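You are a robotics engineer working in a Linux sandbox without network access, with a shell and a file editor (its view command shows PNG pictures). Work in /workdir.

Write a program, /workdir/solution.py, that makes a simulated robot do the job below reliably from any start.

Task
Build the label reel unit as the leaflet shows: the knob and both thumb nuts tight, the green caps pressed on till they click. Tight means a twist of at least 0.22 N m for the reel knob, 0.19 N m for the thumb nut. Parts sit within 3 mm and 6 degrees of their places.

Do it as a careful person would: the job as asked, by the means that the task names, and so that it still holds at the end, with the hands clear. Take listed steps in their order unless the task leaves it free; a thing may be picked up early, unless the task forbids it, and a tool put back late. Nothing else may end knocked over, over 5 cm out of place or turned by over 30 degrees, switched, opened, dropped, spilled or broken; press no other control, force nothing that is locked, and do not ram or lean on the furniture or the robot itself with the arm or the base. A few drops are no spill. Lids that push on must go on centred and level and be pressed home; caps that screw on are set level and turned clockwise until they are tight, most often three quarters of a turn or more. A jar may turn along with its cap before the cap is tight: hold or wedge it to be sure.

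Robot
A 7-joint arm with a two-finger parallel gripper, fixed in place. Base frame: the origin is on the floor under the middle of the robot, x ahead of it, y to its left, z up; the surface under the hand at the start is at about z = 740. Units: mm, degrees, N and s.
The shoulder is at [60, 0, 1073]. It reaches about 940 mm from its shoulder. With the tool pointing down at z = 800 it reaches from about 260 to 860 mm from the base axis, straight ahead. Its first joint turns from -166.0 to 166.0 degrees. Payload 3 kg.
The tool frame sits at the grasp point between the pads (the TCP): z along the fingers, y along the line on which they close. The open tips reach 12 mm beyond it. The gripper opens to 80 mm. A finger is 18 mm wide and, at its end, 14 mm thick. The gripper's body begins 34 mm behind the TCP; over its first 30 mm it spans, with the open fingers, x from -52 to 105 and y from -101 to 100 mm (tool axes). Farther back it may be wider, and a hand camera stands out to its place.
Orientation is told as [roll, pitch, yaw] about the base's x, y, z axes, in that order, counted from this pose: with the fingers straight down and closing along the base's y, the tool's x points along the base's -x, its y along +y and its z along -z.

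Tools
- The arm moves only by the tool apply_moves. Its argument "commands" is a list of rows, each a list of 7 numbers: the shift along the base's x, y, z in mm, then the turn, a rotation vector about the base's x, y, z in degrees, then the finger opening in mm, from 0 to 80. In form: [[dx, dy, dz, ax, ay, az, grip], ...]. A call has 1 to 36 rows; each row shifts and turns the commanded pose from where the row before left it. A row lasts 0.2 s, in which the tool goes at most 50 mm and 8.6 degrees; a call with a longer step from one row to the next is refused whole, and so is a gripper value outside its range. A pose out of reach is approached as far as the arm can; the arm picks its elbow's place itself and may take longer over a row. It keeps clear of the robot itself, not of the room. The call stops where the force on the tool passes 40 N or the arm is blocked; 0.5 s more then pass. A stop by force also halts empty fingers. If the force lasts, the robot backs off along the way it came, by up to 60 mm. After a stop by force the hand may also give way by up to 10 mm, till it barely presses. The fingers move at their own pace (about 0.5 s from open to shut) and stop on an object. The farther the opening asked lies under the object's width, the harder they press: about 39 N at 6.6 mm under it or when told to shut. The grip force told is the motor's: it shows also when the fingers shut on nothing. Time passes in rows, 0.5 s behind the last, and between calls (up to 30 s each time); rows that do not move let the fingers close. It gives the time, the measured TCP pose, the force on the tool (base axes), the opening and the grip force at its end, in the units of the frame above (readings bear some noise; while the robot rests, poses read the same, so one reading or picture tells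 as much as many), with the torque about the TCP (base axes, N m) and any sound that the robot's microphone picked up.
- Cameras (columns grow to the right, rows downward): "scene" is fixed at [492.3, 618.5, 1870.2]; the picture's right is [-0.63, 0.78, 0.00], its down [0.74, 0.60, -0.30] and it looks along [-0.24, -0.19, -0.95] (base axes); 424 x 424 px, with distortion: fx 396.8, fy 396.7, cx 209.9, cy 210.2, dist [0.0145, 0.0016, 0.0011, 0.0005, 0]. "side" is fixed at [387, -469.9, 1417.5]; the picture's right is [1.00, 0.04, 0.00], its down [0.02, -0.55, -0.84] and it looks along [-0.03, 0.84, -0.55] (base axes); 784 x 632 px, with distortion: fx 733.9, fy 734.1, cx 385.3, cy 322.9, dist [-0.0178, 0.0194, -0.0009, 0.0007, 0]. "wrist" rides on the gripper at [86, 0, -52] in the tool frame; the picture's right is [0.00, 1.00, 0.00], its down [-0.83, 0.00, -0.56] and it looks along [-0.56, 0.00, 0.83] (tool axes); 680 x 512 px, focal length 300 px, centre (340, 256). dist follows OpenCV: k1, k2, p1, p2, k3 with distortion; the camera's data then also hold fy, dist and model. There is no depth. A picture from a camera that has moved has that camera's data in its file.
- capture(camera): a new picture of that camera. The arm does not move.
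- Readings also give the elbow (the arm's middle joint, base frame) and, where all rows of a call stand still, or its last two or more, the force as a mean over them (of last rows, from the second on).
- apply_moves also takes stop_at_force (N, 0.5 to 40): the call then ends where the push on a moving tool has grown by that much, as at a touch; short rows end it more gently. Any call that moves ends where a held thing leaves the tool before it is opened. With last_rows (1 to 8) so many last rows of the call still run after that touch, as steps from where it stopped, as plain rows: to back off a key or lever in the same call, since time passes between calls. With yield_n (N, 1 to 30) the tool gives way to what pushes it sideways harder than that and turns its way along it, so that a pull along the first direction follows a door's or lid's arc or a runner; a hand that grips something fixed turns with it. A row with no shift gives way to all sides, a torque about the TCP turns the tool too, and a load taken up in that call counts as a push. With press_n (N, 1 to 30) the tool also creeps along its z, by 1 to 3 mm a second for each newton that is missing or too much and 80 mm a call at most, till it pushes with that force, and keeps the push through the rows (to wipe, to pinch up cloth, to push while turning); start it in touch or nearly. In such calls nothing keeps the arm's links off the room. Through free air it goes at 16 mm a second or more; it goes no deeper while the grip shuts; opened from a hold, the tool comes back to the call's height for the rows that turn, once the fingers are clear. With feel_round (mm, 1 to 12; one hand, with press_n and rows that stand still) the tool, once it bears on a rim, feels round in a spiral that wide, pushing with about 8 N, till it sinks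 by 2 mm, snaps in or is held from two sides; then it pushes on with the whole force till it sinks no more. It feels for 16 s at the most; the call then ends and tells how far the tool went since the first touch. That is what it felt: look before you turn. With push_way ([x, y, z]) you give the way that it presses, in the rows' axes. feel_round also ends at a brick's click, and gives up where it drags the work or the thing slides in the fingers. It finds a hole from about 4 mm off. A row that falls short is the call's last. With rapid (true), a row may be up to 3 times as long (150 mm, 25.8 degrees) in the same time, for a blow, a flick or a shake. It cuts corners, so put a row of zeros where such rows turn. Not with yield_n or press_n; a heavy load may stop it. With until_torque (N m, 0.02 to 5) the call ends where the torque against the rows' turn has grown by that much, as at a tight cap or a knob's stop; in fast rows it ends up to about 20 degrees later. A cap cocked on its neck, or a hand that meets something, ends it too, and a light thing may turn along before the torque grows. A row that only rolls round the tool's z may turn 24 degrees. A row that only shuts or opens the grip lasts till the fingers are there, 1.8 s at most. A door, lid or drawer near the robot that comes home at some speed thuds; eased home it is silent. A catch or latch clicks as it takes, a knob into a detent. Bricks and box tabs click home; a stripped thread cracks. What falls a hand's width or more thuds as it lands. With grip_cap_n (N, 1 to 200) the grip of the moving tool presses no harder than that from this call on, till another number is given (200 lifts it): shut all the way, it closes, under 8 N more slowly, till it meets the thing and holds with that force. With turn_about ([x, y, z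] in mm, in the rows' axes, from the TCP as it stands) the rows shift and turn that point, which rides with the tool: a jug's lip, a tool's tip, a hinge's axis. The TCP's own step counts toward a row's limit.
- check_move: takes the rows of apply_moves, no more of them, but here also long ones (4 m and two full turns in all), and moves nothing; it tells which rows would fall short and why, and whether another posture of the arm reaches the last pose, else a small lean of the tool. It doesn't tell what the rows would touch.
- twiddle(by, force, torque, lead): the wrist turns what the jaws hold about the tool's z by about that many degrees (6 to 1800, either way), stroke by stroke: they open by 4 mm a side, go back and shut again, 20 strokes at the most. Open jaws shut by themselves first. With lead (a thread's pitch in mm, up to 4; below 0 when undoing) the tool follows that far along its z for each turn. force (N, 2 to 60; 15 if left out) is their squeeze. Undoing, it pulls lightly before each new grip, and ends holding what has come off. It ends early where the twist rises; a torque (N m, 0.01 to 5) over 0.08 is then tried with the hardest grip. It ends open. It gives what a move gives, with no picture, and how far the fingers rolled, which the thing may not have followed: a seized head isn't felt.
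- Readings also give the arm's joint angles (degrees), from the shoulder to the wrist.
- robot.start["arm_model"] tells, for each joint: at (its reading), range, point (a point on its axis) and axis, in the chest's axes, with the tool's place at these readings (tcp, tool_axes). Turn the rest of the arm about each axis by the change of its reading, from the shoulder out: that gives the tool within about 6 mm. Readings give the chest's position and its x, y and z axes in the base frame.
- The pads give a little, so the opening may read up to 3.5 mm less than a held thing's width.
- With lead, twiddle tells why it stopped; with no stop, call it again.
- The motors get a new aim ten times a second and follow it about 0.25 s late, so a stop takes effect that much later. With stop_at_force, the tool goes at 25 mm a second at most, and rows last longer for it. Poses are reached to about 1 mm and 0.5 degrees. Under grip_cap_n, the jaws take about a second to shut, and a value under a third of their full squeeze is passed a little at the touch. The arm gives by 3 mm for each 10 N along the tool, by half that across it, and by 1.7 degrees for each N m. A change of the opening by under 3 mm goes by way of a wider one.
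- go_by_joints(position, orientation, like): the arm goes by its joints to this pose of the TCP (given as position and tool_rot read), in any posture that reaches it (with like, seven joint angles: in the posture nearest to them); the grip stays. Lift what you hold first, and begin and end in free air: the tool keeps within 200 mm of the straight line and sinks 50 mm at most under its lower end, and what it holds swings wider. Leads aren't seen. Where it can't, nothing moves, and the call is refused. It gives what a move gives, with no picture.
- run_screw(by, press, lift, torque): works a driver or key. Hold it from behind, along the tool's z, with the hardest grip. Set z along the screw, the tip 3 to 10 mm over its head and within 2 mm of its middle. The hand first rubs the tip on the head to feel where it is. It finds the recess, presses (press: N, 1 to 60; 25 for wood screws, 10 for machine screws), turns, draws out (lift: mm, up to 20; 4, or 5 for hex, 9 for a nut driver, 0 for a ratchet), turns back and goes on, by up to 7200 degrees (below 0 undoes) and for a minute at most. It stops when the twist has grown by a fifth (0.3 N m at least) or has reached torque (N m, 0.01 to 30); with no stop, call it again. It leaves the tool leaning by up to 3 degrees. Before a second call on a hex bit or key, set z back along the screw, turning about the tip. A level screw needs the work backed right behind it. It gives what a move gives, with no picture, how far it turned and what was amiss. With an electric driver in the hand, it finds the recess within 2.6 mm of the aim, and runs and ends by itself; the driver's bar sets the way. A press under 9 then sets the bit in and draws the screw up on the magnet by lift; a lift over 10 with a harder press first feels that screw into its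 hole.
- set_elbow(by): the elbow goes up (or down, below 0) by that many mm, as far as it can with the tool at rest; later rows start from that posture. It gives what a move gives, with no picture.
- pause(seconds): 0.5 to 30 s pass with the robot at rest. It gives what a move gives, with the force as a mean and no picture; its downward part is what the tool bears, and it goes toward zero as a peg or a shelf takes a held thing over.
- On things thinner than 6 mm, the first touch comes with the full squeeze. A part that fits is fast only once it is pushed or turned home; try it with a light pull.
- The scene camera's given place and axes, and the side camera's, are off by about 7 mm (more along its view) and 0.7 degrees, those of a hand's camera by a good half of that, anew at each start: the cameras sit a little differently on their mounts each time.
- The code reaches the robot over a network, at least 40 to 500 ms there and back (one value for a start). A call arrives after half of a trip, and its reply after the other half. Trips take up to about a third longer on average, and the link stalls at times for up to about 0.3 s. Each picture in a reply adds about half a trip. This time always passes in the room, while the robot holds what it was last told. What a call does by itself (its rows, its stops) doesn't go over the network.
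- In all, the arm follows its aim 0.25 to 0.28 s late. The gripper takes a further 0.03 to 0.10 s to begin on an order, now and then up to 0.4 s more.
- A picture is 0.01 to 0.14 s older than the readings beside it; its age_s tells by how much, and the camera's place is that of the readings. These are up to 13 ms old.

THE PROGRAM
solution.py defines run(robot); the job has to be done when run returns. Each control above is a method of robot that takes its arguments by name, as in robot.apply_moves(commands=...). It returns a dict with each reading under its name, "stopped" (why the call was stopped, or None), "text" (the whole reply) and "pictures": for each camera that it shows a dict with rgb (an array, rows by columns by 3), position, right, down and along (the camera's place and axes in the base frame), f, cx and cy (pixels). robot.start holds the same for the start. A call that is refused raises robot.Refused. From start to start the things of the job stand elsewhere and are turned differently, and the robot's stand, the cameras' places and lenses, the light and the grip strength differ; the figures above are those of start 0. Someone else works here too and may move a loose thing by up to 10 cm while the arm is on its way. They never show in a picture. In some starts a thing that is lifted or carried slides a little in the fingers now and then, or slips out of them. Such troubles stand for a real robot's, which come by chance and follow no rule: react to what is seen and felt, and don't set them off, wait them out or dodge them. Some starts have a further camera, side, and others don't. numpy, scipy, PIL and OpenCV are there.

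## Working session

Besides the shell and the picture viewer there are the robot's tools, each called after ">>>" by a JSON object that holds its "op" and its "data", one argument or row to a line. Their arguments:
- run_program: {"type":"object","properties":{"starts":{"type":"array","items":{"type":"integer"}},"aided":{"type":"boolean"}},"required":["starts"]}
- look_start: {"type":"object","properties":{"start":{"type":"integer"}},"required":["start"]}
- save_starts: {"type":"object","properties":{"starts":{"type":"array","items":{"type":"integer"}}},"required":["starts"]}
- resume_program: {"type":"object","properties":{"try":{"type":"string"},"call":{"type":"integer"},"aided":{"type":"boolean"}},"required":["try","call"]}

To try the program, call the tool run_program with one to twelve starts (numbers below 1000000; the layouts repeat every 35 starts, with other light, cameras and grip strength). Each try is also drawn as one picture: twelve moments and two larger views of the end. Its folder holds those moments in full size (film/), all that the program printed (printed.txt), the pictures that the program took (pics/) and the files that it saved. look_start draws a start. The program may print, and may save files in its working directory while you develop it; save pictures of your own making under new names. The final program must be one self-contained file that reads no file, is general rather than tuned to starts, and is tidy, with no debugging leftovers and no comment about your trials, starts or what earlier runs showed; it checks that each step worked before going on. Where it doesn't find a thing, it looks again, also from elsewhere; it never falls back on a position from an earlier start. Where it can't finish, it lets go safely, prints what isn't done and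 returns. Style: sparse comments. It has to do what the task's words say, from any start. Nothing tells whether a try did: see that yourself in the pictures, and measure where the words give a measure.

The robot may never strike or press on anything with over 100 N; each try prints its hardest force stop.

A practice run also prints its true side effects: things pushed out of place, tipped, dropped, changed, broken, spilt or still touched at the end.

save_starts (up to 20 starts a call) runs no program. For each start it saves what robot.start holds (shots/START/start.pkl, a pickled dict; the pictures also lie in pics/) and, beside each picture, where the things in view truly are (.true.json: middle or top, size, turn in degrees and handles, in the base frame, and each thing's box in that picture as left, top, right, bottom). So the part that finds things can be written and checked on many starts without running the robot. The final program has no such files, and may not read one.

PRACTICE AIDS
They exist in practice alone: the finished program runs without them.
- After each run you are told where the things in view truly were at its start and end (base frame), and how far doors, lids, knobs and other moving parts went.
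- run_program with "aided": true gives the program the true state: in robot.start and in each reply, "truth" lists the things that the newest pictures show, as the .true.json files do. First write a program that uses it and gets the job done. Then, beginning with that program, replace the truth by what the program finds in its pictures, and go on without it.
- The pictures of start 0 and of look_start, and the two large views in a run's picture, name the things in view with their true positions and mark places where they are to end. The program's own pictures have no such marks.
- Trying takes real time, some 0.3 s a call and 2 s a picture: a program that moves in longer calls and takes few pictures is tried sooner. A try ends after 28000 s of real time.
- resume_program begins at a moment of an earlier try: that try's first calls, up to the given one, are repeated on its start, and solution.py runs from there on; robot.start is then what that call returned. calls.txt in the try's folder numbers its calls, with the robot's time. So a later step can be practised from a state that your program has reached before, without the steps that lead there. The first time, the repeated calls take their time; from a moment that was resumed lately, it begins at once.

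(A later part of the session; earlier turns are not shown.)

```bash
cd /workdir; cat dev/src/40_parts.py dev/src/50_bench.py
```

```text
class Prism:
    """A convex outline drawn out from height low to high, with its rims bevelled."""

    def __init__(self, outline, low, high, bevel=0.5):
        self.outline, self.low, self.high = np.array(outline, float), low, high
        self.bevels = np.broadcast_to(bevel, 2)
        self.sides = np.roll(self.outline, -1, axis=0) - self.outline
        self.normals = unit(np.cross(self.sides, UP))

    def corners(self):
        return np.concatenate([self.outline + self.low * UP, self.outline + self.high * UP])

    def skin(self):
        steps = np.linspace(0, 1, int(np.linalg.norm(self.sides, axis=1).max() / 10) + 1, endpoint=False)
        rim = (self.outline + steps[:, None, None] * self.sides).reshape(-1, 3)
        return np.concatenate([rim + self.low * UP, rim + self.high * UP, 0.5 * rim + self.low * UP])

    def hides(self, points, eye):
        """Whether the prism lies between the points and the eye."""
        normals = np.concatenate([self.normals, [UP, -UP]])
        limits = np.concatenate([(self.normals * self.outline).sum(1), [self.high, -self.low]]) + 0.2
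        rate = (eye - points) @ normals.T
        crossing = (limits - points @ normals.T) / np.where(np.abs(rate) < 1e-9, 1e-9, rate)
        return np.where(rate < 0, crossing, 0).max(1) < np.where(rate >= 0, crossing, 1).min(1)

    def silhouette(self, eye, spacing):
        """Points, tangents and outward ways along the outline that the eye sees."""
        facing = ((eye - self.outline) * self.normals).sum(1) > 0
        starts, spans, ways = [], [], []
        for height, way, bevel in zip((self.low, self.high), (-UP, UP), self.bevels):
            rim = facing != ((eye[2] - height) * way[2] > 0)
            outward = self.normals[rim] + way
            starts.append(self.outline[rim] + height * UP - outward * bevel / 2)
            spans.append(self.sides[rim])
            ways.append(outward)
        upright = facing != np.roll(facing, 1)
        starts.append(self.outline[upright] + (self.low + self.bevels[0]) * UP)
        spans.append(np.tile((self.high - self.low - self.bevels.sum()) * UP, (upright.sum(), 1)))
        ways.append((self.normals + np.roll(self.normals, 1, axis=0))[upright])
        starts, spans, ways = map(np.concatenate, (starts, spans, ways))
        counts = np.maximum(np.linalg.norm(spans, axis=1) // spacing, 1).astype(int)
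        index = np.repeat(np.arange(len(counts)), counts)
        share = (np.arange(len(index)) - np.repeat(np.cumsum(counts) - counts, counts) + 0.5) / counts[index]
        return starts[index] + share[:, None] * spans[index], unit(spans[index]), unit(ways[index])


def cylinder(radius, low, high, bevel=0.5, middle=(0, 0)):
    return Prism(1.003 * radius * circle(32) + [*middle, 0], low, high, bevel)


def block(length, width, low, high, middle=(0, 0)):
    return Prism(np.array([(1, 1, 0), (-1, 1, 0), (-1, -1, 0), (1, -1, 0)]) * [length / 2, width / 2, 0] + [*middle, 0],
                 low, high, 0.2)


class Kind:
    """A sort of part, with its frame in the middle of its underside.

    Its last solid is gripped, at height hold. Holes (x, radius) lie in its top; marks (point, normal, radius)
    are dark openings that tell its top from its bottom. A two-way part is the same either way up.
    """

    def __init__(self, name, count, colour, solids, hold, holes=(), marks=(), two_way=False):
        self.name, self.count, self.colour, self.solids = name, count, colour, solids
        self.hold, self.holes, self.marks, self.two_way = hold, holes, marks, two_way
        self.corners = np.concatenate([solid.corners() for solid in solids])
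        self.height = self.corners[:, 2].max()
        self.radius = np.linalg.norm(self.corners[:, :2], axis=1).max()
        self.middle = self.height / 2 * UP
        self.round = len(solids[0].outline) > 4
        self.skin = np.concatenate([solid.skin() for solid in solids])

    def face(self, ways):
        """The direction nearest to each way in which the part lies flat against a plane."""
        if self.round:
            return unit(ways * np.where(np.abs(ways[..., 2:]) < 0.707, [1, 1, 0], [0, 0, 1]))
        return np.sign(ways) * (np.arange(3) == np.argmax(np.abs(ways), axis=-1)[..., None])

    def squared(self, axes, way):
        """The axes, turned so that the part lies flat against a plane with the normal way."""
        return swing(axes @ self.face(way @ axes), way) @ axes

    def width(self, across):
        face = self.face(np.array(across, float))
        return np.where(face[..., 2] != 0, self.height, np.ptp(face @ self.solids[-1].corners().T, axis=-1))[()]

    def about(self, middle, axes):
        return Frame(middle - axes @ self.middle, axes)

    def resting(self, place, axes):
        """The frame of the part lying with these axes on the point place."""
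        return self.about(place - ((self.corners - self.middle) @ axes[2]).min() * UP, axes)

    def attitudes(self, leans):
        """The part's axes for these leans, in all directions."""
        found = []
        for lean, hinge in itertools.product(leans, "x" if self.round else "xy"):
            period = 180 if lean % 90 == 0 and len(self.solids) == 1 else 360
            steps = int(np.ceil(np.radians(period) * max(self.radius, self.height / 2) / 6))
            steps = 1 if self.round and lean % 180 == 0 else steps
            if lean or hinge == "x":
                found += [turn("z", k * period / steps) @ turn(hinge, lean) for k in range(steps)]
        return found

    def edges(self, eye, spacing, outer_only):
        """Points, tangents and outward ways of the part's outline, or also of the edges within it."""
        pieces = []
        for solid in self.solids:
            points, tangents, ways = solid.silhouette(eye, spacing)
            keep = np.ones(len(points), bool)
            for other in self.solids:
                if other is not solid:
                    keep &= ~other.hides(points, eye)
                    if outer_only:
                        keep &= ~other.hides(points, 2 * points - eye)
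            pieces.append((points[keep], tangents[keep], ways[keep]))
        if not outer_only and eye[2] > self.height + 10:
            for x, radius in self.holes:
                ways = circle(16)
                pieces.append((radius * ways + [x, 0, self.height], np.cross(UP, ways), ways))
        return [np.concatenate(piece) for piece in zip(*pieces)]

    def probes(self, eye, depth):
        """Points that the eye sees just inside the part's outline, just outside it, and well inside it."""
        points, tangents, ways = self.edges(eye, max(self.radius, self.height / 2) / 8, True)
        across = unit(np.cross(tangents, eye - points))
        across *= np.sign((across * ways).sum(1, keepdims=True))
        return points - depth * across, points + depth * across, 0.6 * points + 0.4 * self.middle


COLLAR = Kind("spacer collar", 1, "orange", [cylinder(13, 0, 14)], 15.0, [(0, 7.2)], two_way=True)
FLANGE = Kind("reel flange", 2, "grey", [cylinder(48, 0, 4, 0.8), cylinder(15, 4, 22, 1.3)], 19.5, [(0, 7.3)])
ROLL = Kind("label roll", 1, "cream", [cylinder(29.6, 0, 60)], 58.0, [(0, 16.7)], two_way=True)
KNOB = Kind("reel knob", 1, "black", [cylinder(10, 0, 7.5), cylinder(17.9, 7.5, 21, 1.2)], 18.0, [(0, 4.6)])
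SENSOR = Kind("label sensor", 1, "yellow", [block(18, 40, 0, 46)], 42.0,
              marks=[((9 * side, 0, 33), (side, 0, 0), 5) for side in (-1, 1)]
              + [((0, 11 * side, 0), (0, 0, -1), 3.5) for side in (-1, 1)])
DRIVE = Kind("drive roller", 1, "blue", [cylinder(12.9, 0, 64, 0.3)], 58.0, [(0, 5.0)], two_way=True)
PRESSURE = Kind("pressure roller", 1, "red", [cylinder(10.9, 0, 64, 0.3)], 58.0, [(0, 5.0)], two_way=True)
GUIDE = Kind("guide roller", 2, "grey", [cylinder(9, 0, 64, 0.3)], 58.0, [(0, 5.2)], two_way=True)
CAP = Kind("shaft cap", 2, "green", [cylinder(8, 0, 16.3, (0.4, 2.0))], 15.5, marks=[((0, 0, 0), (0, 0, -1), 4)])
BAR = Kind("bearing bar", 1, "grey", [block(124, 22, 0, 14)], 15.0,
           [(-48.5, 4.5), (-12.75, 5.5), (12.75, 5.5), (48.5, 4.5)], two_way=True)
NUT = Kind("thumb nut", 2, "yellow", [cylinder(7, 0, 4.7), cylinder(13.2, 4.7, 17, 0.8)], 15.5, [(0, 4.2)])
KINDS = (FLANGE, BAR, ROLL, SENSOR, DRIVE, PRESSURE, GUIDE, KNOB, COLLAR, NUT, CAP)


class Part:
    """A part on the bench; it is doubtful when it may be lying in any way, and missing when its place is not known."""

    def __init__(self, kind, frame):
        self.kind, self.frame = kind, frame
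        self.fitted = self.missing = False
        self.doubtful = not self.upright
        self.failed_grasps, self.doubts = [], 0

    @property
    def middle(self):
        return self.frame.outward(self.kind.middle)

    def convinced(self, sure, enough):
        """Whether a sighting this sure will do; less is asked after each one that did not."""
        self.missing = sure < max(enough - 0.05 * self.doubts, 0.45)
        self.doubts += self.missing
        return not self.missing

    @property
    def upright(self):
        return angle_between(self.frame.axes[:, 2], UP) < 5


def colour_match(kind, frame, views, shifts, depth, relief=None):
    """For each shift of the part: how well its colour fills its outline and ends there, and in how many views."""
    total, weight = np.zeros(len(shifts)), np.zeros(len(shifts))
    for view in views:
        eye = view.camera.origin
        probes = frame.outward(kind.probes(frame.inward(eye), depth))
        pixels = view.project(probes[:, None] + shifts[None, :, None])
        shown = view.shows(pixels).all(0)
        if relief is not None:
            shown &= ~relief.hides(probes[0], eye) & ~relief.hides(probes[1], eye)
        inside, outside, core = view.sample(view.colours[kind.colour], pixels)
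        share = np.where(shown.mean(1) > 0.4, shown.mean(1), 0)
        total += share * ((0.6 * inside + 0.4 * core - outside) * shown).sum(1) / np.maximum(shown.sum(1), 1)
        weight += share
    return total / np.maximum(weight, 0.3), weight


def mark_match(kind, frame, views):
    """How clearly the part's dark openings show where they should; below 0 if they do not."""
    votes = []
    for view, (point, normal, radius) in itertools.product(views, kind.marks):
        point, normal = frame.outward(point), frame.axes @ normal
        ring = radius * circle(12) @ np.linalg.svd([normal])[2][[1, 2, 0]]
        inner, outer = view.project(point + 0.5 * ring), view.project(point + 1.5 * ring)
        if angle_between(view.camera.origin - point, normal) < 68 and view.shows(outer).all():
            darker = np.percentile(view.sample(view.light, outer), 15) - view.sample(view.light, inner).mean()
            votes.append(np.clip(darker, 0, 0.6) - 0.2)
    return np.mean(votes) if votes else 0.0


def fit_edges(kind, frame, views, freedom, reaches, relief=None):
    """Fits the part to the edges. Each row of freedom is a shift and turn that costs as much as a small miss."""
    def moved(start, amounts):
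        change = amounts @ freedom
        axes = Rotation.from_rotvec(change[3:], degrees=True).as_matrix() @ start.axes
        return kind.about(start.outward(kind.middle) + change[:3], axes)

    start, amounts, share = frame, np.zeros(len(freedom)), 0.0
    for reach in reaches:
        sightings, expected = [], 0
        for view in views:
            points, tangents, ways = kind.edges(frame.inward(view.camera.origin), 2.0, False)
            pixels, across = view.edge_directions(frame.outward(points), tangents @ frame.axes.T, ways @ frame.axes.T)
            edges, found, visible = view.find_edges(pixels, across, reach)
            if relief is not None:
                visible &= ~relief.hides(frame.outward(points), view.camera.origin)
            found &= visible
            sightings.append((view, points[found], edges[found], across[found]))
            expected += visible.sum()

        def misses(trial):
            place = moved(start, trial)
            gaps = [((edges - view.project(place.outward(points))) * across).sum(1)
                    for view, points, edges, across in sightings]
            return np.concatenate(gaps + [0.3 * trial])

        fit = least_squares(misses, amounts, loss="soft_l1", f_scale=0.4, max_nfev=10)
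        amounts, frame = fit.x, moved(start, fit.x)
        share = (np.abs(fit.fun[:-len(amounts)]) < 1.0).sum() / max(expected, 15)
    return frame, share
class Relief:
    """How high things stand over each spot of the bench, as a map in the plate's frame."""
    LOW, HIGH, CELL = np.array([-640.0, -420.0]), np.array([860.0, 560.0]), 2.0

    def __init__(self, plate, heights):
        self.plate, self.heights, self.widened = plate, heights, {}

    def cells(self, points):
        return (self.plate.inward(points)[..., :2] - self.LOW) / self.CELL

    def add(self, corners):
        outline = cv2.convexHull((self.cells(corners) * 16).astype(np.int32))
        mask = cv2.fillConvexPoly(np.zeros(self.heights.shape, np.uint8), outline, 1, shift=4)
        self.raise_to(corners[:, 2].max(), mask > 0)

    def raise_to(self, heights, where=True):
        np.maximum(self.heights, heights, out=self.heights, where=where)
        self.widened = {}

    def under(self, points, margin=0):
        """The greatest height within margin of each point."""
        if margin not in self.widened:
            size = 2 * int(margin / self.CELL) + 1
            self.widened[margin] = cv2.dilate(self.heights, cv2.getStructuringElement(cv2.MORPH_ELLIPSE, (size, size)))
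        i, j = np.moveaxis(np.rint(self.cells(points)).astype(int), -1, 0)
        return self.widened[margin][np.clip(j, 0, self.heights.shape[0] - 1), np.clip(i, 0, self.heights.shape[1] - 1)]

    def clearance(self, points, margin):
        return (points[..., 2] - self.under(points, margin)).min(-1)

    def add_part(self, kind, frame):
        for solid in kind.solids:
            self.add(frame.outward(solid.corners()))

    def hides(self, points, eye):
        path = points[:, None] + np.arange(5.0, 200.0, 3.0)[:, None] * unit(eye - points)[:, None]
        return ((self.under(path) > path[..., 2] + 3) & (path[..., 2] < eye[2])).any(1)


class Bench:
    """What is known of the bench: the plate, what stands round it, and the parts."""
    AREA = ((-450.0, -280.0), (600.0, 380.0))
    TRAY_FLOOR, TRAY_RIM, PEG_TOP, CLUTTER = 5.0, 8.5, 21.0, 45.0

    def __init__(self, plate, views):
        self.plate, self.z, self.parts, self.unit = plate, plate.origin[2] - PLATE_HEIGHT, [], []
        self.colour = self.own_colour(views)
        for view in views:
            view.classify(self.colour)
        self.grid = plate.outward(ground_grid(Relief.LOW, Relief.HIGH, Relief.CELL, -PLATE_HEIGHT))
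        self.fixed = Relief(plate, np.full(self.grid.shape[:2], self.z, np.float32))
        self.bare, self.seen = self.mosaic(views, "bench", 0.0)
        self.top = np.zeros(self.bare.shape, np.uint8)
        cv2.fillConvexPoly(self.top, cv2.convexHull(cv2.findNonZero(cv2.erode(
            (self.bare > 0.8).astype(np.uint8), np.ones((5, 5), np.uint8)))), 1)
        self.add_plate()
        self.leaflet = self.add_leaflet()
        self.add_trays(views)

    def own_colour(self, views):
        """The commonest colour round the plate, as logarithms of red, green and blue."""
        spots = ground_grid((-380, -230), (400, 100), 8.0, -PLATE_HEIGHT).reshape(-1, 3)
        spots = self.plate.outward(spots[(np.abs(spots[:, :2]) > np.add(PLATE_HALF, 20)).any(1)])
        logs = np.log(np.concatenate([view.sample(view.linear, view.project(spots))[view.shows(view.project(spots))]
                                      for view in views]) + 0.002)
        hues, alike = logs - logs[:, 1:2], np.ones(len(logs), bool)
        for _ in range(4):
            alike = np.abs(hues - np.median(hues[alike], axis=0)).max(1) < 0.15
        return np.median(hues[alike], axis=0) + np.median(logs[alike, 1])

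    def mosaic(self, views, colour, height):
        """The most that any view shows of a colour at each spot, and how many views show the spot."""
        most, count = np.zeros(self.grid.shape[:2], np.float32), np.zeros(self.grid.shape[:2], int)
        for view in views:
            pixels = view.project(self.grid + height * UP)
            shown = view.shows(pixels)
            most = np.maximum(most, view.sample(view.colours[colour], pixels) * shown)
            count += shown
        return most, count

    def add_plate(self):
        solids = [block(2 * PLATE_HALF[0], 2 * PLATE_HALF[1], -8, 0), cylinder(6, 0, SPINDLE_TOP, middle=SPINDLE)]
        solids += [block(26, 20, -20, -4, (x, y)) for x in (-105, 105) for y in (-80, 80)]
        solids += [cylinder(4, 0, SHAFT_TOP, middle=place) for place in SHAFTS]
        solids += [cylinder(6, 0, POST_TOP, middle=place) for place in POSTS]
        solids += [cylinder(3, 0, STUD_TOP, middle=place) for place in POSTS]
        solids += [cylinder(3, 0, PIN_TOP, middle=place) for place in PINS]
        for solid in solids:
            self.fixed.add(self.plate.outward(solid.corners()))

    def add_leaflet(self):
        def paint(x, y):
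            inside = (np.abs(x) < 214) & (y > 0)
            return np.where(inside, -1.0 * (y < 24), 1.0 * ((np.abs(x) < 234) & (y > -16) & (y < 24)))

        score, foot = best_match(np.where(self.seen > 0, self.bare, 0.5), self.grid, paint, 245, np.arange(-30, 31, 1.5))
        if score < 0.15:
            return None
        x, y, _ = np.moveaxis(foot.inward(self.grid), -1, 0)
        heights = np.clip(y + 2.5, 0, 156) * np.tan(np.radians(60)) * (np.abs(x) < 218) * (y < 300)
        self.fixed.raise_to(self.z + heights)
        return foot

    def add_trays(self, views):
        blue, _ = self.mosaic(views, "tray", 6.0)
        blue *= 1 - self.mosaic(views, "bench", 6.0)[0]
        self.trays = []
        for length, width, pegs in ((220, 70, ()), (212, 62, (-78, -26, 26, 78))):
            def paint(x, y):
                return 1.0 * ((np.abs(x) < length / 2) & (np.abs(y) < width / 2))

            score, tray = best_match(blue, self.grid, paint, 125, np.arange(-90, 90, 6))
            if score < 0.5:
                continue
            _, tray = best_match(blue, self.grid, paint, 125, tray.yaw - self.plate.yaw + np.arange(-4, 4.1, 1))
            self.trays.append(tray)
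            blue[paint(*np.moveaxis(tray.inward(self.grid)[..., :2], -1, 0)) > 0] = 0
            solids = [block(length, width, 0, self.TRAY_FLOOR)]
            solids += [block(length, 4, 0, self.TRAY_RIM, (0, side * (width / 2 - 2))) for side in (-1, 1)]
            solids += [block(4, width, 0, self.TRAY_RIM, (side * (length / 2 - 2), 0)) for side in (-1, 1)]
            solids += [cylinder(4, 0, self.PEG_TOP, middle=(x, 0)) for x in pegs]
            for solid in solids:
                self.fixed.add(tray.outward(solid.corners()))

    def add_clutter(self):
        """Whatever else covers the bench counts as a low obstacle."""
        known = self.relief().under(self.grid, 14) > self.z + 1
        other = ((self.bare < 0.3) & (self.seen > 0) & (self.top > 0) & ~known).astype(np.uint8)
        other = cv2.morphologyEx(other, cv2.MORPH_OPEN, np.ones((15, 15), np.uint8))
        self.fixed.raise_to(self.z + self.CLUTTER, other > 0)

    def relief(self, *without, bare=False):
        """The bench with the parts on it, or with nothing but the parts."""
        relief = Relief(self.plate, np.full_like(self.fixed.heights, self.z) if bare else self.fixed.heights.copy())
        for part in self.parts:
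            if part not in without:
                relief.add_part(part.kind, part.frame)
        return relief

    def covers(self, points):
        """Whether the bench top lies under these points."""
        i, j = np.moveaxis(np.rint(self.fixed.cells(points)).astype(int), -1, 0)
        return self.top[np.clip(j, 0, self.top.shape[0] - 1), np.clip(i, 0, self.top.shape[1] - 1)] > 0

    def floor(self, spots):
        """The height of the bench, tray or plate at these spots."""
        heights = self.fixed.under(spots)
        return np.where(heights < self.z + PLATE_HEIGHT - 1, np.minimum(heights, self.z + self.TRAY_FLOOR),
                        self.z + PLATE_HEIGHT)

    @staticmethod
    def sureness(kind, frame, views, share, relief):
        score, weight = colour_match(kind, frame, views, np.zeros((1, 3)), 2.0, relief)
        return (score[0] + share) / 2 * min(1.0, weight[0] / 0.6) * (score[0] > 0.3)

    def settle(self, kind, frame, views, relief):
        """Refines a rough place of a part, keeping its height and lean: (how sure it is, frame)."""
        shifts = ground_grid((-4.5, -4.5), (5, 5), 1.5, 0.0).reshape(-1, 3)
        spins = not (kind.round and abs(frame.axes[2, 2]) > 0.95)
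        trials = []
        for angle in (-4, 0, 4) if spins else (0,):
            trial = kind.about(frame.outward(kind.middle), turn("z", angle) @ frame.axes)
            scores, _ = colour_match(kind, trial, views, shifts, 1.5)
            trials.append((scores.max(), Frame(trial.origin + shifts[scores.argmax()], trial.axes)))
        frame = max(trials, key=lambda trial: trial[0])[1]
        freedom = np.diag([3.0, 3.0, 0.0, 0.0, 0.0, 8.0])[[True, True, False, False, False, spins]]
        frame, share = fit_edges(kind, frame, views, freedom, (3.0, 2.0, 1.5), relief)
        return self.sureness(kind, frame, views, share, relief), frame

    def identify(self, part, views):
        """Works out how the part lies, from close views of it: (how sure it is, frame)."""
        kind, relief = part.kind, self.relief(part)
        place = np.array([*part.middle[:2], self.floor(part.middle[None])[0]])
        shifts = ground_grid((-15, -15), (16, 16), 3.0, 0.0).reshape(-1, 3)
        rough = []
        for axes in kind.attitudes((0, 14, 38, 65, 90) + ((115, 150, 180) if len(kind.solids) > 1 else ())):
            frame = kind.resting(place, axes)
            scores, _ = colour_match(kind, frame, views, shifts, 2.0, relief)
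            rough.append((scores.max(), frame.outward(kind.middle) + shifts[scores.argmax()], axes))
        rough.sort(key=lambda entry: -entry[0])
        flips = [np.eye(3)] if kind.two_way else [np.eye(3), turn("y", 180)]
        found = []
        for (_, middle, axes), flip in itertools.product(rough[:5] + [next(r for r in rough if r[2][2, 2] > 0.999)], flips):
            freedom = np.diag([3.0, 3.0, 2.0, 8.0, 8.0, 8.0])
            frame, share = fit_edges(kind, kind.about(middle, axes @ flip), views, freedom, (6, 4, 2.5, 1.5), relief)
            sure = self.sureness(kind, frame, views, share, relief) + 0.3 * mark_match(kind, frame, views)
            corners = frame.outward(kind.corners)
            sure -= 0.03 * max(self.z - 2 - corners[:, 2].min(), 0)
            flat = kind.squared(frame.axes, UP)
            if angle_between(flat[2], frame.axes[2]) < 5:
                sure, frame = sure + (0.06 if flat[2, 2] > 0.9 else 0.02), kind.about(frame.outward(kind.middle), flat)
            found.append((sure, frame))
        log("  identify", sorted({(round(float(s), 2), round(angle_between(f.axes[:, 2], UP))) for s, f in found}, reverse=True)[:6].__repr__())  #dev
        sure, frame = max(found, key=lambda entry: entry[0])
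        if kind.two_way and frame.axes[2, 2] < 0:
            frame = kind.about(frame.outward(kind.middle), frame.axes @ turn("y", 180))
        return sure, frame

    def search(self, kind, views, fallen, near, without):
        """The likeliest place of a part of this kind that is not yet known: (how sure it is, frame)."""
        relief, others = self.relief(without), self.relief(without, bare=True)
        stances = kind.attitudes([0] if not fallen else [20] if kind is FLANGE else [90])
        spots = self.plate.outward(ground_grid(*self.AREA, 3.0, -PLATE_HEIGHT).reshape(-1, 3))
        if near is not None:
            spots = spots[np.linalg.norm((spots - near[0])[:, :2], axis=1) < near[1]]

        def free(places):
            room = self.covers(places) & (others.under(places, 5) < self.z + 4.5)
            return room & (self.fixed.under(places) < self.z + (PLATE_HEIGHT + 0.5 if near else self.TRAY_RIM + 1))

        spots = spots[free(spots)]
        spots[:, 2] = self.floor(spots)
        lift = kind.resting(np.zeros(3), stances[0]).outward(kind.middle)
        votes, shown = [], []
        for view in views:
            pixels = view.project(spots + lift)
            shown.append(view.shows(pixels))
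            votes.append(view.sample(cv2.blur(view.colours[kind.colour], (7, 7)), pixels) * shown[-1])
        likely = np.sum(votes, 0) > np.maximum(0.45 * np.sum(shown, 0), 0.3)
        spots, shown = spots[likely], np.array(shown)[:, likely]
        _, tiles = np.unique(spots[:, :2] // 48, axis=0, return_inverse=True)
        rough = []
        for tile in np.unique(tiles):
            here = tiles.ravel() == tile
            middle = spots[here].mean(0)
            chosen = [view for view, sees in zip(views, shown) if sees[here].mean() > 0.5]
            chosen = sorted(chosen, key=lambda view: np.linalg.norm(view.camera.origin - middle))[:4]
            best = (0.2, None, None)
            for axes in stances if chosen else ():
                frame = kind.resting(middle, axes)
                scores, weights = colour_match(kind, frame, chosen, spots[here] - middle, 2.5)
                scores *= np.minimum(1.0, 0.7 + 0.15 * weights)
                if scores.max() > best[0]:
                    best = (scores.max(), Frame(frame.origin + spots[here][scores.argmax()] - middle, axes), chosen)
            if best[1] is not None:
                rough.append(best)
        rough.sort(key=lambda entry: -entry[0])
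        found = [self.settle(kind, frame, chosen, relief) for _, frame, chosen in rough[:6]]
        found = [entry for entry in found if free(entry[1].outward([kind.middle]))[0]]
        return max(found, key=lambda entry: entry[0], default=(0.0, None))

    def find(self, kind, views, near=None, without=None, enough=0.55):
        """The frame of a part of this kind, standing or fallen, if the views show one."""
        sure, frame = self.search(kind, views, False, near, without)
        first = sure  #dev
        if sure < 0.75:
            fallen = self.search(kind, views, True, near, without)
            sure, frame = fallen if fallen[0] > sure + 0.03 else (sure, frame)
        log("  find", kind.name, first, sure, *(() if frame is None else (frame.outward(kind.middle), "FALLEN" * int(frame.axes[2, 2] < 0.9))))  #dev
        return frame if sure > enough else None

    def follow(self, view):
        """Keeps up with the loose parts that have left their places in this view."""
        for part in self.parts:
            if part.fitted or np.linalg.norm(part.middle - view.camera.origin) > 480:
                continue
            score, weight = colour_match(part.kind, part.frame, [view], np.zeros((1, 3)), 2.0, self.relief(part))
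            if weight[0] > 0.7 and score[0] > 0.7:
                part.missing = False
            elif weight[0] > 0.7 and score[0] < 0.25:
                log("  gone?", part.kind.name, part.middle, score[0], weight[0])  #dev
                frame = self.find(part.kind, [view], (part.middle, 130), part)
                part.frame, part.missing = frame or part.frame, frame is None
                part.doubtful |= not part.upright
```

```bash
cd /workdir; cat dev/src/10_view.py dev/src/20_plate.py; cat dev/devlog.py dev/build.py dev/lg.sh dev/ed.py dev/t_all.py dev/t_none.py
```

```text
def hand_boxes(opening):
    """The hand as boxes (low corner, high corner) in the tool frame, fingers first."""
    half = opening / 2
    boxes = []
    for side in (-1, 1):
        for width, inner, outer, back, front in ((9, 0, 14, -8, 12), (10, 8, 21, -16, -8), (11, 8, 26, -34, -16)):
            y0, y1 = sorted((side * (half + inner), side * (half + outer)))
            boxes.append(((-width, y0, back), (width, y1, front)))
    boxes += [((-21, -102, -50), (21, 102, -34)), ((-27, -103, -80), (27, 103, -50)),
              ((-33, -103, -125), (33, 103, -80)), ((-53, -17, -80), (-25, 17, -41)),
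              ((69, -15, -84), (106, 15, -45)), ((25, -10, -106), (80, 10, -68)),
              ((-46, -46, -290), (46, 46, -110))]
    return np.array(boxes, float)


def box_corners(box):
    return np.array(list(itertools.product(*np.transpose(box))))


@functools.lru_cache(None)
def hand_points(opening):
    """Points all over the fingers, and all over the rest of the hand, in the tool frame."""
    def skin(box, spacing):
        lines = [np.linspace(low, high, int((high - low) / spacing) + 2) for low, high in box.T]
        points = np.stack(np.meshgrid(*lines), axis=-1).reshape(-1, 3)
        return points[((points == box[0]) | (points == box[1])).any(1)]

    boxes = hand_boxes(opening)
    return np.concatenate([skin(box, 6) for box in boxes[:6]]), np.concatenate([skin(box, 16) for box in boxes[6:]])


class View:
    """A picture with its camera; hand and opening are given for the wrist camera."""
    DECODE = ((np.arange(256) / 255.0) ** 2.2).astype(np.float32)

    def __init__(self, picture, hand=None, opening=80.0):
        self.rgb = np.asarray(picture["rgb"], np.uint8)
        origin = picture["position"] if hand is None else hand.outward(LENS)
        self.given = Frame(origin, np.array([picture[k] for k in ("right", "down", "along")]).T)
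        self.camera = self.given
        self.focal = np.array([picture["f"], picture.get("fy", picture["f"])])
        self.centre = np.array([picture["cx"], picture["cy"]]) - 0.5
        self.distortion = picture.get("dist")
        self.hand, self.opening = hand, opening
        self.colours = {}

    def corrected(self, mount):
        return self.given.carry(Frame(mount[:3], Rotation.from_rotvec(mount[3:], degrees=True).as_matrix()))

    def linear(self):
        return self.DECODE[self.rgb]

    def unhidden(self):
        mask = np.ones(self.rgb.shape[:2], np.uint8)
        if self.hand is not None:
            mask[-22:] = 0
            for box in hand_boxes(self.opening)[:6]:
                outline = cv2.convexHull(self.project(self.hand.outward(box_corners(box))).astype(np.int32))
                cv2.fillConvexPoly(mask, outline, 0)
        return cv2.erode(mask, np.ones((7, 7), np.uint8)).astype(np.float32)

    def classify(self, bench_colour):
        """Makes a soft map for each colour, judged against the bench's own colour and brightness."""
        logs = np.log(cv2.GaussianBlur(self.linear, (0, 0), 0.7) + 0.002) - bench_colour.astype(np.float32)
        red, blue, light = logs[..., 0] - logs[..., 1], logs[..., 2] - logs[..., 1], logs.mean(2)

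        def within(values, low, high, soft):
            return np.clip(np.minimum(values - low, high - values) / soft + 0.5, 0, 1)

        bench = within(red, -0.2, 0.19, 0.1) * within(blue, -0.22, 0.22, 0.15)
        if (bench > 0.8).sum() > 5000:
            light = light - np.clip(np.median(light[bench > 0.8]), -0.6, 0.6)
        neutral = within(red, 0.2, 0.75, 0.1) * within(blue, -0.4, 0.55, 0.15)
        olive = within(red, -0.05, 0.62, 0.1) * within(blue, -1.9, -0.25, 0.15)
        glare = within(self.linear[..., :2].min(2), 0.8, 9, 0.1)
        self.light = light
        self.colours = {
            "bench": bench,
            "tray": within(red, -0.5, 0.25, 0.1) * within(blue, 0.55, 1.3, 0.15),
            "grey": np.maximum(neutral * within(light, -0.9, 9, 0.4), glare),
            "cream": np.maximum(neutral * within(light, -1.1, 9, 0.4), olive),
            "black": within(red, 0.12, 0.8, 0.15) * within(blue, -0.25, 0.6, 0.15) * within(light, -9, -1.65, 0.7),
            "yellow": np.maximum(within(red, 0.28, 1.5, 0.2) * within(blue, -9, -0.35, 0.25), glare),
            "orange": within(red, 1.25, 9, 0.4) * within(blue, -9, 0.15, 0.3),
            "red": within(red, 1.25, 9, 0.4) * within(blue, -0.1, 1.35, 0.3),
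            "blue": within(red, -0.7, 0.4, 0.15) * within(blue + 0.8 * red, 1.1, 9, 0.2),
            "green": within(red, -9, -0.45, 0.25) * within(blue, -9, -0.22, 0.25),
        }

    def project(self, points, camera=None):
        local = (camera or self.camera).inward(points)
        flat = np.clip(local[..., :2] / np.maximum(local[..., 2:], 1.0), -5, 5)
        if self.distortion is not None:
            square = np.minimum((flat ** 2).sum(-1, keepdims=True), 1.0)
            flat = flat * (1 + self.distortion[0] * square + self.distortion[1] * square ** 2)
        return flat * self.focal + self.centre

    @staticmethod
    def sample(image, pixels):
        pixels = np.asarray(pixels, np.float32)
        count = pixels.size // 2
        table = np.zeros((count // 256 + 1, 256, 2), np.float32)
        table.reshape(-1, 2)[:count] = pixels.reshape(-1, 2)
        values = cv2.remap(image, table, None, cv2.INTER_LINEAR, borderMode=cv2.BORDER_CONSTANT)
        return values.reshape((-1,) + image.shape[2:])[:count].reshape(pixels.shape[:-1] + image.shape[2:])

    def shows(self, pixels):
        return self.sample(self.unhidden, pixels) > 0.99

    def edge_directions(self, points, tangents, outward):
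        pixels = self.project(points)
        along = unit(self.project(points + 0.1 * tangents) - pixels)
        across = along[:, ::-1] * [1, -1]
        flip = ((self.project(points + 0.1 * outward) - pixels) * across).sum(1) < 0
        across[flip] *= -1
        return pixels, across

    def find_edges(self, pixels, across, reach, sign=None):
        """Finds the edge near each pixel; sign tells where it must get brighter (1) or darker (-1)."""
        steps = np.arange(-reach - 1.5, reach + 1.6, 0.25)
        line = pixels[:, None] + steps[None, :, None] * across[:, None]
        along = across[:, None, ::-1] * [0.7, -0.7]
        profile = sum(self.sample(self.linear, line + k * along) for k in (-1, 0, 1)) / 3
        steps, rows = steps[3:-3], np.arange(len(pixels))
        change = profile[:, 6:] - profile[:, :-6]
        level = profile[:, 6:] + profile[:, :-6] + 0.01
        slope = np.linalg.norm(change, axis=2) / np.sqrt(3)
        contrast = np.linalg.norm(change / level, axis=2) / np.sqrt(3)
        if sign is not None:
            contrast = contrast * (change.mean(2) * sign[:, None] >= 0)
        best = np.argmax(contrast * np.exp(-0.5 * (steps / (1.2 * reach)) ** 2), axis=1)
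        near = np.abs(steps[None] - steps[best, None]) <= 1.0
        peak = np.argmax(slope * near, axis=1)
        weight = np.maximum(slope - 0.5 * slope[rows, peak, None], 0) * (np.abs(steps[None] - steps[peak, None]) <= 1.5)
        offset = (weight * steps).sum(1) / (weight.sum(1) + 1e-12)
        visible = self.shows(line[:, [0, -1]]).all(1)
        found = visible & (contrast[rows, best] > 0.07) & (np.abs(offset) < reach)
        return pixels + offset[:, None] * across, found, visible
def ground_grid(low, high, cell, z):
    x, y = np.meshgrid(np.arange(low[0], high[0], cell), np.arange(low[1], high[1], cell))
    return np.stack([x, y, np.full_like(x, z)], axis=-1)


def best_match(cues, grid, paint, radius, yaws):
    """Slides the pattern paint(x, y) over cues laid out on grid: (score, frame) of its best place."""
    step = grid[0, 1] - grid[0, 0]
    half = int(radius / np.linalg.norm(step))
    patch = ground_grid((-half, -half), (half + 1, half + 1), 1.0, 0.0) * np.linalg.norm(step)
    cues = (cues + np.random.default_rng(0).normal(0, 0.05, cues.shape)).astype(np.float32)
    best = (0.0, None)
    for yaw in yaws:
        x, y, _ = np.moveaxis(patch @ turn("z", yaw), -1, 0)
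        scores = cv2.matchTemplate(cues, paint(x, y).astype(np.float32), cv2.TM_CCOEFF_NORMED)
        _, score, _, (i, j) = cv2.minMaxLoc(scores)
        if score > best[0]:
            best = (score, level_frame(*grid[j + half, i + half], yaw + bearing(step)))
    return best


def match_plate(view, middle, span, cell, step):
    """Best match of the dark plate with its white label within span of middle: (score, frame)."""
    def paint(x, y):
        dark = -1.3 * ((np.abs(x) < PLATE_HALF[0]) & (np.abs(y) < PLATE_HALF[1]))
        label = (x > LABEL[0]) & (x < LABEL[1]) & (y > LABEL[2]) & (y < LABEL[3])
        return np.dstack([np.where(label, 2.0, dark), dark])

    grid = ground_grid(np.subtract(middle[:2], span + 175), np.add(middle[:2], span + 175), cell, BENCH_Z + PLATE_HEIGHT)
    pixels = view.project(grid)
    shown = view.shows(pixels)
    if shown.sum() * cell ** 2 < 200 ** 2:
        return 0.0, None
    logs = np.log(view.sample(cv2.GaussianBlur(view.linear, (0, 0), 0.7), pixels) + 0.003)
    cues = np.dstack([logs.mean(2), 3 * (logs[..., 1] - logs[..., 0])])
    cues = np.clip(cues - np.median(cues[shown], axis=0), -1.5, 1.5) * shown[..., None]
    return best_match(cues, grid, paint, 175, np.arange(0, 360, step))


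def plate_edges(eye):
    """Edge points of the bare plate seen from eye: points, tangents, outward ways, signs."""
    rows = []

    def line(start, end, outward, sign, count):
        start, end = np.array(start, float), np.array(end, float)
        for t in np.linspace(0, 1, count + 2)[1:-1]:
            rows.append([*(start + t * (end - start)), *unit(end - start), *outward, sign])

    def shaft(place, radius, low, high, count):
        foot = np.array([*place, 0.0])
        towards = (eye - foot) * [1, 1, 0]
        share = min(radius / np.linalg.norm(towards), 0.99)
        for side in (-1, 1):
            outward = unit(towards) * share + side * np.cross(UP, unit(towards)) * np.sqrt(1 - share ** 2)
            line(foot + radius * outward + low * UP, foot + radius * outward + high * UP, outward, 0, count)

    x, y = PLATE_HALF
    for side in (-1, 1):
        if side * eye[0] < x - 10:
            line((side * x, -y, -1.2), (side * x, y, -1.2), (side, 0, 0), 1, 20)
        if side * eye[1] < y - 10:
            line((-x, side * y, -1.2), (x, side * y, -1.2), (0, side, 0), 1, 30)
    for side, x, y in ((-1, LABEL[0], LABEL[2]), (1, LABEL[1], LABEL[3])):
        line((LABEL[0], y, 0.2), (LABEL[1], y, 0.2), (0, side, 0), -1, 20)
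        line((x, LABEL[2], 0.2), (x, LABEL[3], 0.2), (side, 0, 0), -1, 5)
    for place in SHAFTS:
        foot = np.array([*place, 0.0])
        for outward in circle(12):
            height = 0.0 if outward @ (eye - foot) > 0 else 2.6
            rows.append([*(foot + 6.5 * outward + height * UP), *np.cross(UP, outward), *outward, -1])
        shaft(place, 3.9, 45, 72, 6)
    for place in POSTS:
        shaft(place, 5.95, 15, 65, 10)
        shaft(place, 2.95, 75, 93, 5)
    shaft(SPINDLE, 5.9, 50, 95, 16)
    rows = np.array(rows)
    return rows[:, :3], rows[:, 3:6], rows[:, 6:9], rows[:, 9]


def fit_plate(views, plate, mount, reaches):
    """Fits the plate's place and the wrist camera's mount to the edges; also gives the share that fit."""
    values = np.array([*plate.origin, plate.yaw, *mount])
    stiffness = np.array([0.1, 0.1, 0.1, 1.0, 1.0, 1.0]) * (1 if len(views) > 2 else 30)
    for reach in reaches:
        plate, sightings, expected = level_frame(*values[:4]), [], 0
        for view in views:
            view.camera = view.corrected(values[4:])
            points, tangents, outward, sign = plate_edges(plate.inward(view.camera.origin))
            pixels, across = view.edge_directions(plate.outward(points), tangents @ plate.axes.T, outward @ plate.axes.T)
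            edges, found, visible = view.find_edges(pixels, across, reach, sign)
            sightings.append((view, points[found], edges[found], across[found]))
            expected += visible.sum()

        def misses(trial):
            frame = level_frame(*trial[:4])
            gaps = [((edges - view.project(frame.outward(points), view.corrected(trial[4:]))) * across).sum(1)
                    for view, points, edges, across in sightings]
            return np.concatenate(gaps + [trial[4:] * stiffness])

        fit = least_squares(misses, values, loss="soft_l1", f_scale=0.3, max_nfev=15)
        values = fit.x
    for view in views:
        view.camera = view.corrected(values[4:])
    return level_frame(*values[:4]), values[4:], (np.abs(fit.fun[:-6]) < 0.7).sum() / max(expected, 100)
import pickle,time,traceback
_LOG=[None]; _ARM=[None]; _CALLS=[0]
def _f(x):
    if isinstance(x,(np.ndarray,list,tuple)) and len(x) and not isinstance(x[0],str): return '['+' '.join(f'{v:.1f}' for v in np.ravel(x))+']'
    if isinstance(x,(float,np.floating)): return f'{x:.2f}'
    return str(x)
def log(*a):
    if _LOG[0] is None: _LOG[0]=open('log.txt','w')
    print(f'{_CALLS[0]}|{_ARM[0].reply["t"]:.0f}|{time.process_time():.0f}' if _ARM[0] else '',*map(_f,a),file=_LOG[0],flush=True)
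def state(job,tag):
    r=job.arm.reply
    known=('stopped','text','t','position','tool_rot','force','moment','width','finger_force','joint angles','elbow','chest position','chest axes','pictures','mean force','truth',"joints allow a turn about the tool's z of",'stops so far')
    log(tag,'tcp',job.bench.plate.inward(job.arm.hand.origin),'F',job.arm.force,'Mz',r['moment'][2],'w',r['width'],r['finger_force'],(r['stopped'] or '')[:70],*[f'{k}:{r[k]}'[:200] for k in r if k not in known and not k.startswith('stopped in')])
class Counted:
    def __init__(s,robot): s._r=robot; s.start=robot.start; s.Refused=robot.Refused
    def __getattr__(s,n):
        f=getattr(s._r,n)
        def g(**k):
            _CALLS[0]+=1; return f(**k)
        return g
_VIEWS=[]
def keep(view):
    _VIEWS.append((_CALLS[0],view.hand.origin,view.hand.axes,view.opening))
    pickle.dump(_VIEWS,open('hands.pkl','wb'))
def snapshot(job):
    b=job.bench
    pickle.dump(dict(plate=(b.plate.origin,b.plate.axes),mount=job.arm.mount,colour=b.colour,heights=b.fixed.heights.astype(np.float16),top=b.top,bare=b.bare.astype(np.float16),
      parts=[(p.kind.name,p.frame.origin,p.frame.axes,p.fitted) for p in b.parts]),open(f'state{_CALLS[0]}.pkl','wb'))
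_HOLDS=[]
def keep_hold(kind,held):
    _HOLDS.append((_CALLS[0],kind.name,held.origin.copy(),held.axes.copy())); pickle.dump(_HOLDS,open('holds.pkl','wb'))
def told(arm,kind,frame):
    ts=[t for t in (getattr(arm,'truth',None) or []) if t['name'].endswith(kind.name)]
    if not ts: return ''
    t=min(ts,key=lambda t:np.linalg.norm(frame.outward(kind.middle)-t['centre']))
    return f"TRUE err {_f(frame.outward(kind.middle)-t['centre'])} tilt {t.get('tilt')} vs {angle_between(frame.axes[:,2],UP):.0f}"
import sys,glob
final='final' in sys.argv
src=[open(f).read().rstrip('\n')+'\n' for f in sorted(glob.glob('/workdir/dev/src/*.py'))]
if final: src=[''.join(l for l in s.splitlines(True) if not l.rstrip().endswith('#dev')) for s in src]; extra=[]
else: extra=[open('/workdir/dev/'+f).read() for f in ['devlog.py']+sys.argv[1:]]
open('/workdir/solution.py','w').write('\n\n'.join(src+extra))
#!/bin/bash
# lg.sh RUN [from-pattern]
for d in /workdir/runs/$1*; do echo "#### $d"; sed -n "/${2:-==}/,\$p" $d/log.txt | grep -v '^ *[~^]*$' | cut -c1-${W:-200}; done
def sub(p,old,new,cnt=1):
    s=open(p).read(); assert old in s,(p,old); open(p,'w').write(s.replace(old,new,cnt))
def between(p,a,b,new):
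    s=open(p).read(); i=s.index(a); j=s.index(b,i) if b else len(s); open(p,'w').write(s[:i]+new+s[j:])
H,V,L,A,P,B,G,W,U=['/workdir/dev/src/'+n+'.py' for n in '00_head 10_view 20_plate 30_arm 40_parts 50_bench 55_grasp 60_worker 70_build'.split()]
exec(open('/workdir/dev/dbg.py').read())
SY=pickle.load(open('/workdir/dev/synth.pkl','rb'))
def synth(i):
    class R: start=pickle.load(open(f"/workdir/shots/{i}/start.pkl",'rb'))
    w=Builder(R); _ARM[0]=None; b=w.bench=Bench.__new__(Bench); b.plate=pl=Frame(*SY[i]['plate']); b.z=740.; b.parts=[]; b.unit=[]
    b.grid=pl.outward(ground_grid(Relief.LOW,Relief.HIGH,Relief.CELL,-20)); b.fixed=Relief(pl,np.full(b.grid.shape[:2],740,np.float32)); b.add_plate()
    g=pl.inward(b.grid); b.top=((g[...,0]>-428)&(g[...,0]<700)&(g[...,1]>-262)&(g[...,1]<380)).astype(np.uint8)
    lf=SY[i]['leaflet']; foot=Frame(*lf) if lf else pl.carry(level_frame(-10,178,-20,0))
    q=pl.inward(foot.origin)
    if q[1]<165 or q[1]>200: foot=pl.carry(level_frame(np.clip(q[0],-75,50),176,-20,0))
    x,y,_=np.moveaxis(foot.inward(b.grid),-1,0); b.fixed.raise_to(b.z+np.clip(y+2.5,0,156)*np.tan(np.radians(60))*(np.abs(x)<218)*(y<300))
    for t in truth(i):
        k=[k for k in KINDS if t['name'].endswith(k.name)]
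        if k:
            k=k[0]; yaw=t['yaw']
            if k in (BAR,SENSOR):
                long_x=t['size'][0]>t['size'][1]; yaw+=0 if long_x==(k is BAR) else 90
            b.parts.append(Part(k,k.about(np.array(t['centre']),turn('z',yaw)@turn('x',t.get('tilt',0)))))
        elif 'tray' in t['name']:
            f=level_frame(*t['centre'][:2],740,t['yaw']); L,Wd=t['size'][:2]
            ss=[block(L,Wd,0,5)]+[block(L,4,0,8.5,(0,s*(Wd/2-2))) for s in (-1,1)]+[block(4,Wd,0,8.5,(s*(L/2-2),0)) for s in (-1,1)]
            if 'roller' in t['name']: ss+=[cylinder(4,0,21,middle=(x,0)) for x in (-78,-26,26,78)]
            for s in ss: b.fixed.add(f.outward(s.corners()))
    return w,b
if __name__=='__main__':
  for i in map(int,sys.argv[1:] or range(35)):
    w,b=synth(i); out=[]; t0=time.time()
    for seat in STEPS:
        try: part=w.choose(seat)
        except Trouble: out.append('?'); continue
        su=w.suits(seat,part); g=w.planner.plan(part,su,b.relief(part))
        if g.pose is None: out.append(f'NONE:{seat.kind.name}')
        else:
            d=su(in_hand(part,hand_frame(g.pose))); out.append(f'{g.cost:.0f}'+('' if d else f'*{seat.kind.name}'))
        part.fitted=True; part.frame=w.frame(seat,seat.height)
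    print(i,' '.join(out),f'{time.time()-t0:.0f}s',flush=True)
exec(open('/workdir/dev/t_all.py').read().split("if __name__")[0])
for i in map(int,sys.argv[1:] or range(35)):
    w,b=synth(i); t=time.time(); c=w.clear_the_way(); print(i,f'{time.time()-t:.0f}s',flush=True)
    for part,seat in c:
        g=w.planner.plan(part,any_hold,b.relief(part)); a=w.planner.plan(part,any_hold,b.fixed)
        print('   ',part.kind.name,b.plate.inward(part.middle)[:2].round(),round(g.cost,1),round(a.cost,1),'' if a.pose is None else (np.r_[hand_frame(a.pose).inward(part.middle),a.pose[4:]].round(),w.planner.room(b.fixed,a.pose,a.opening)),flush=True)
```

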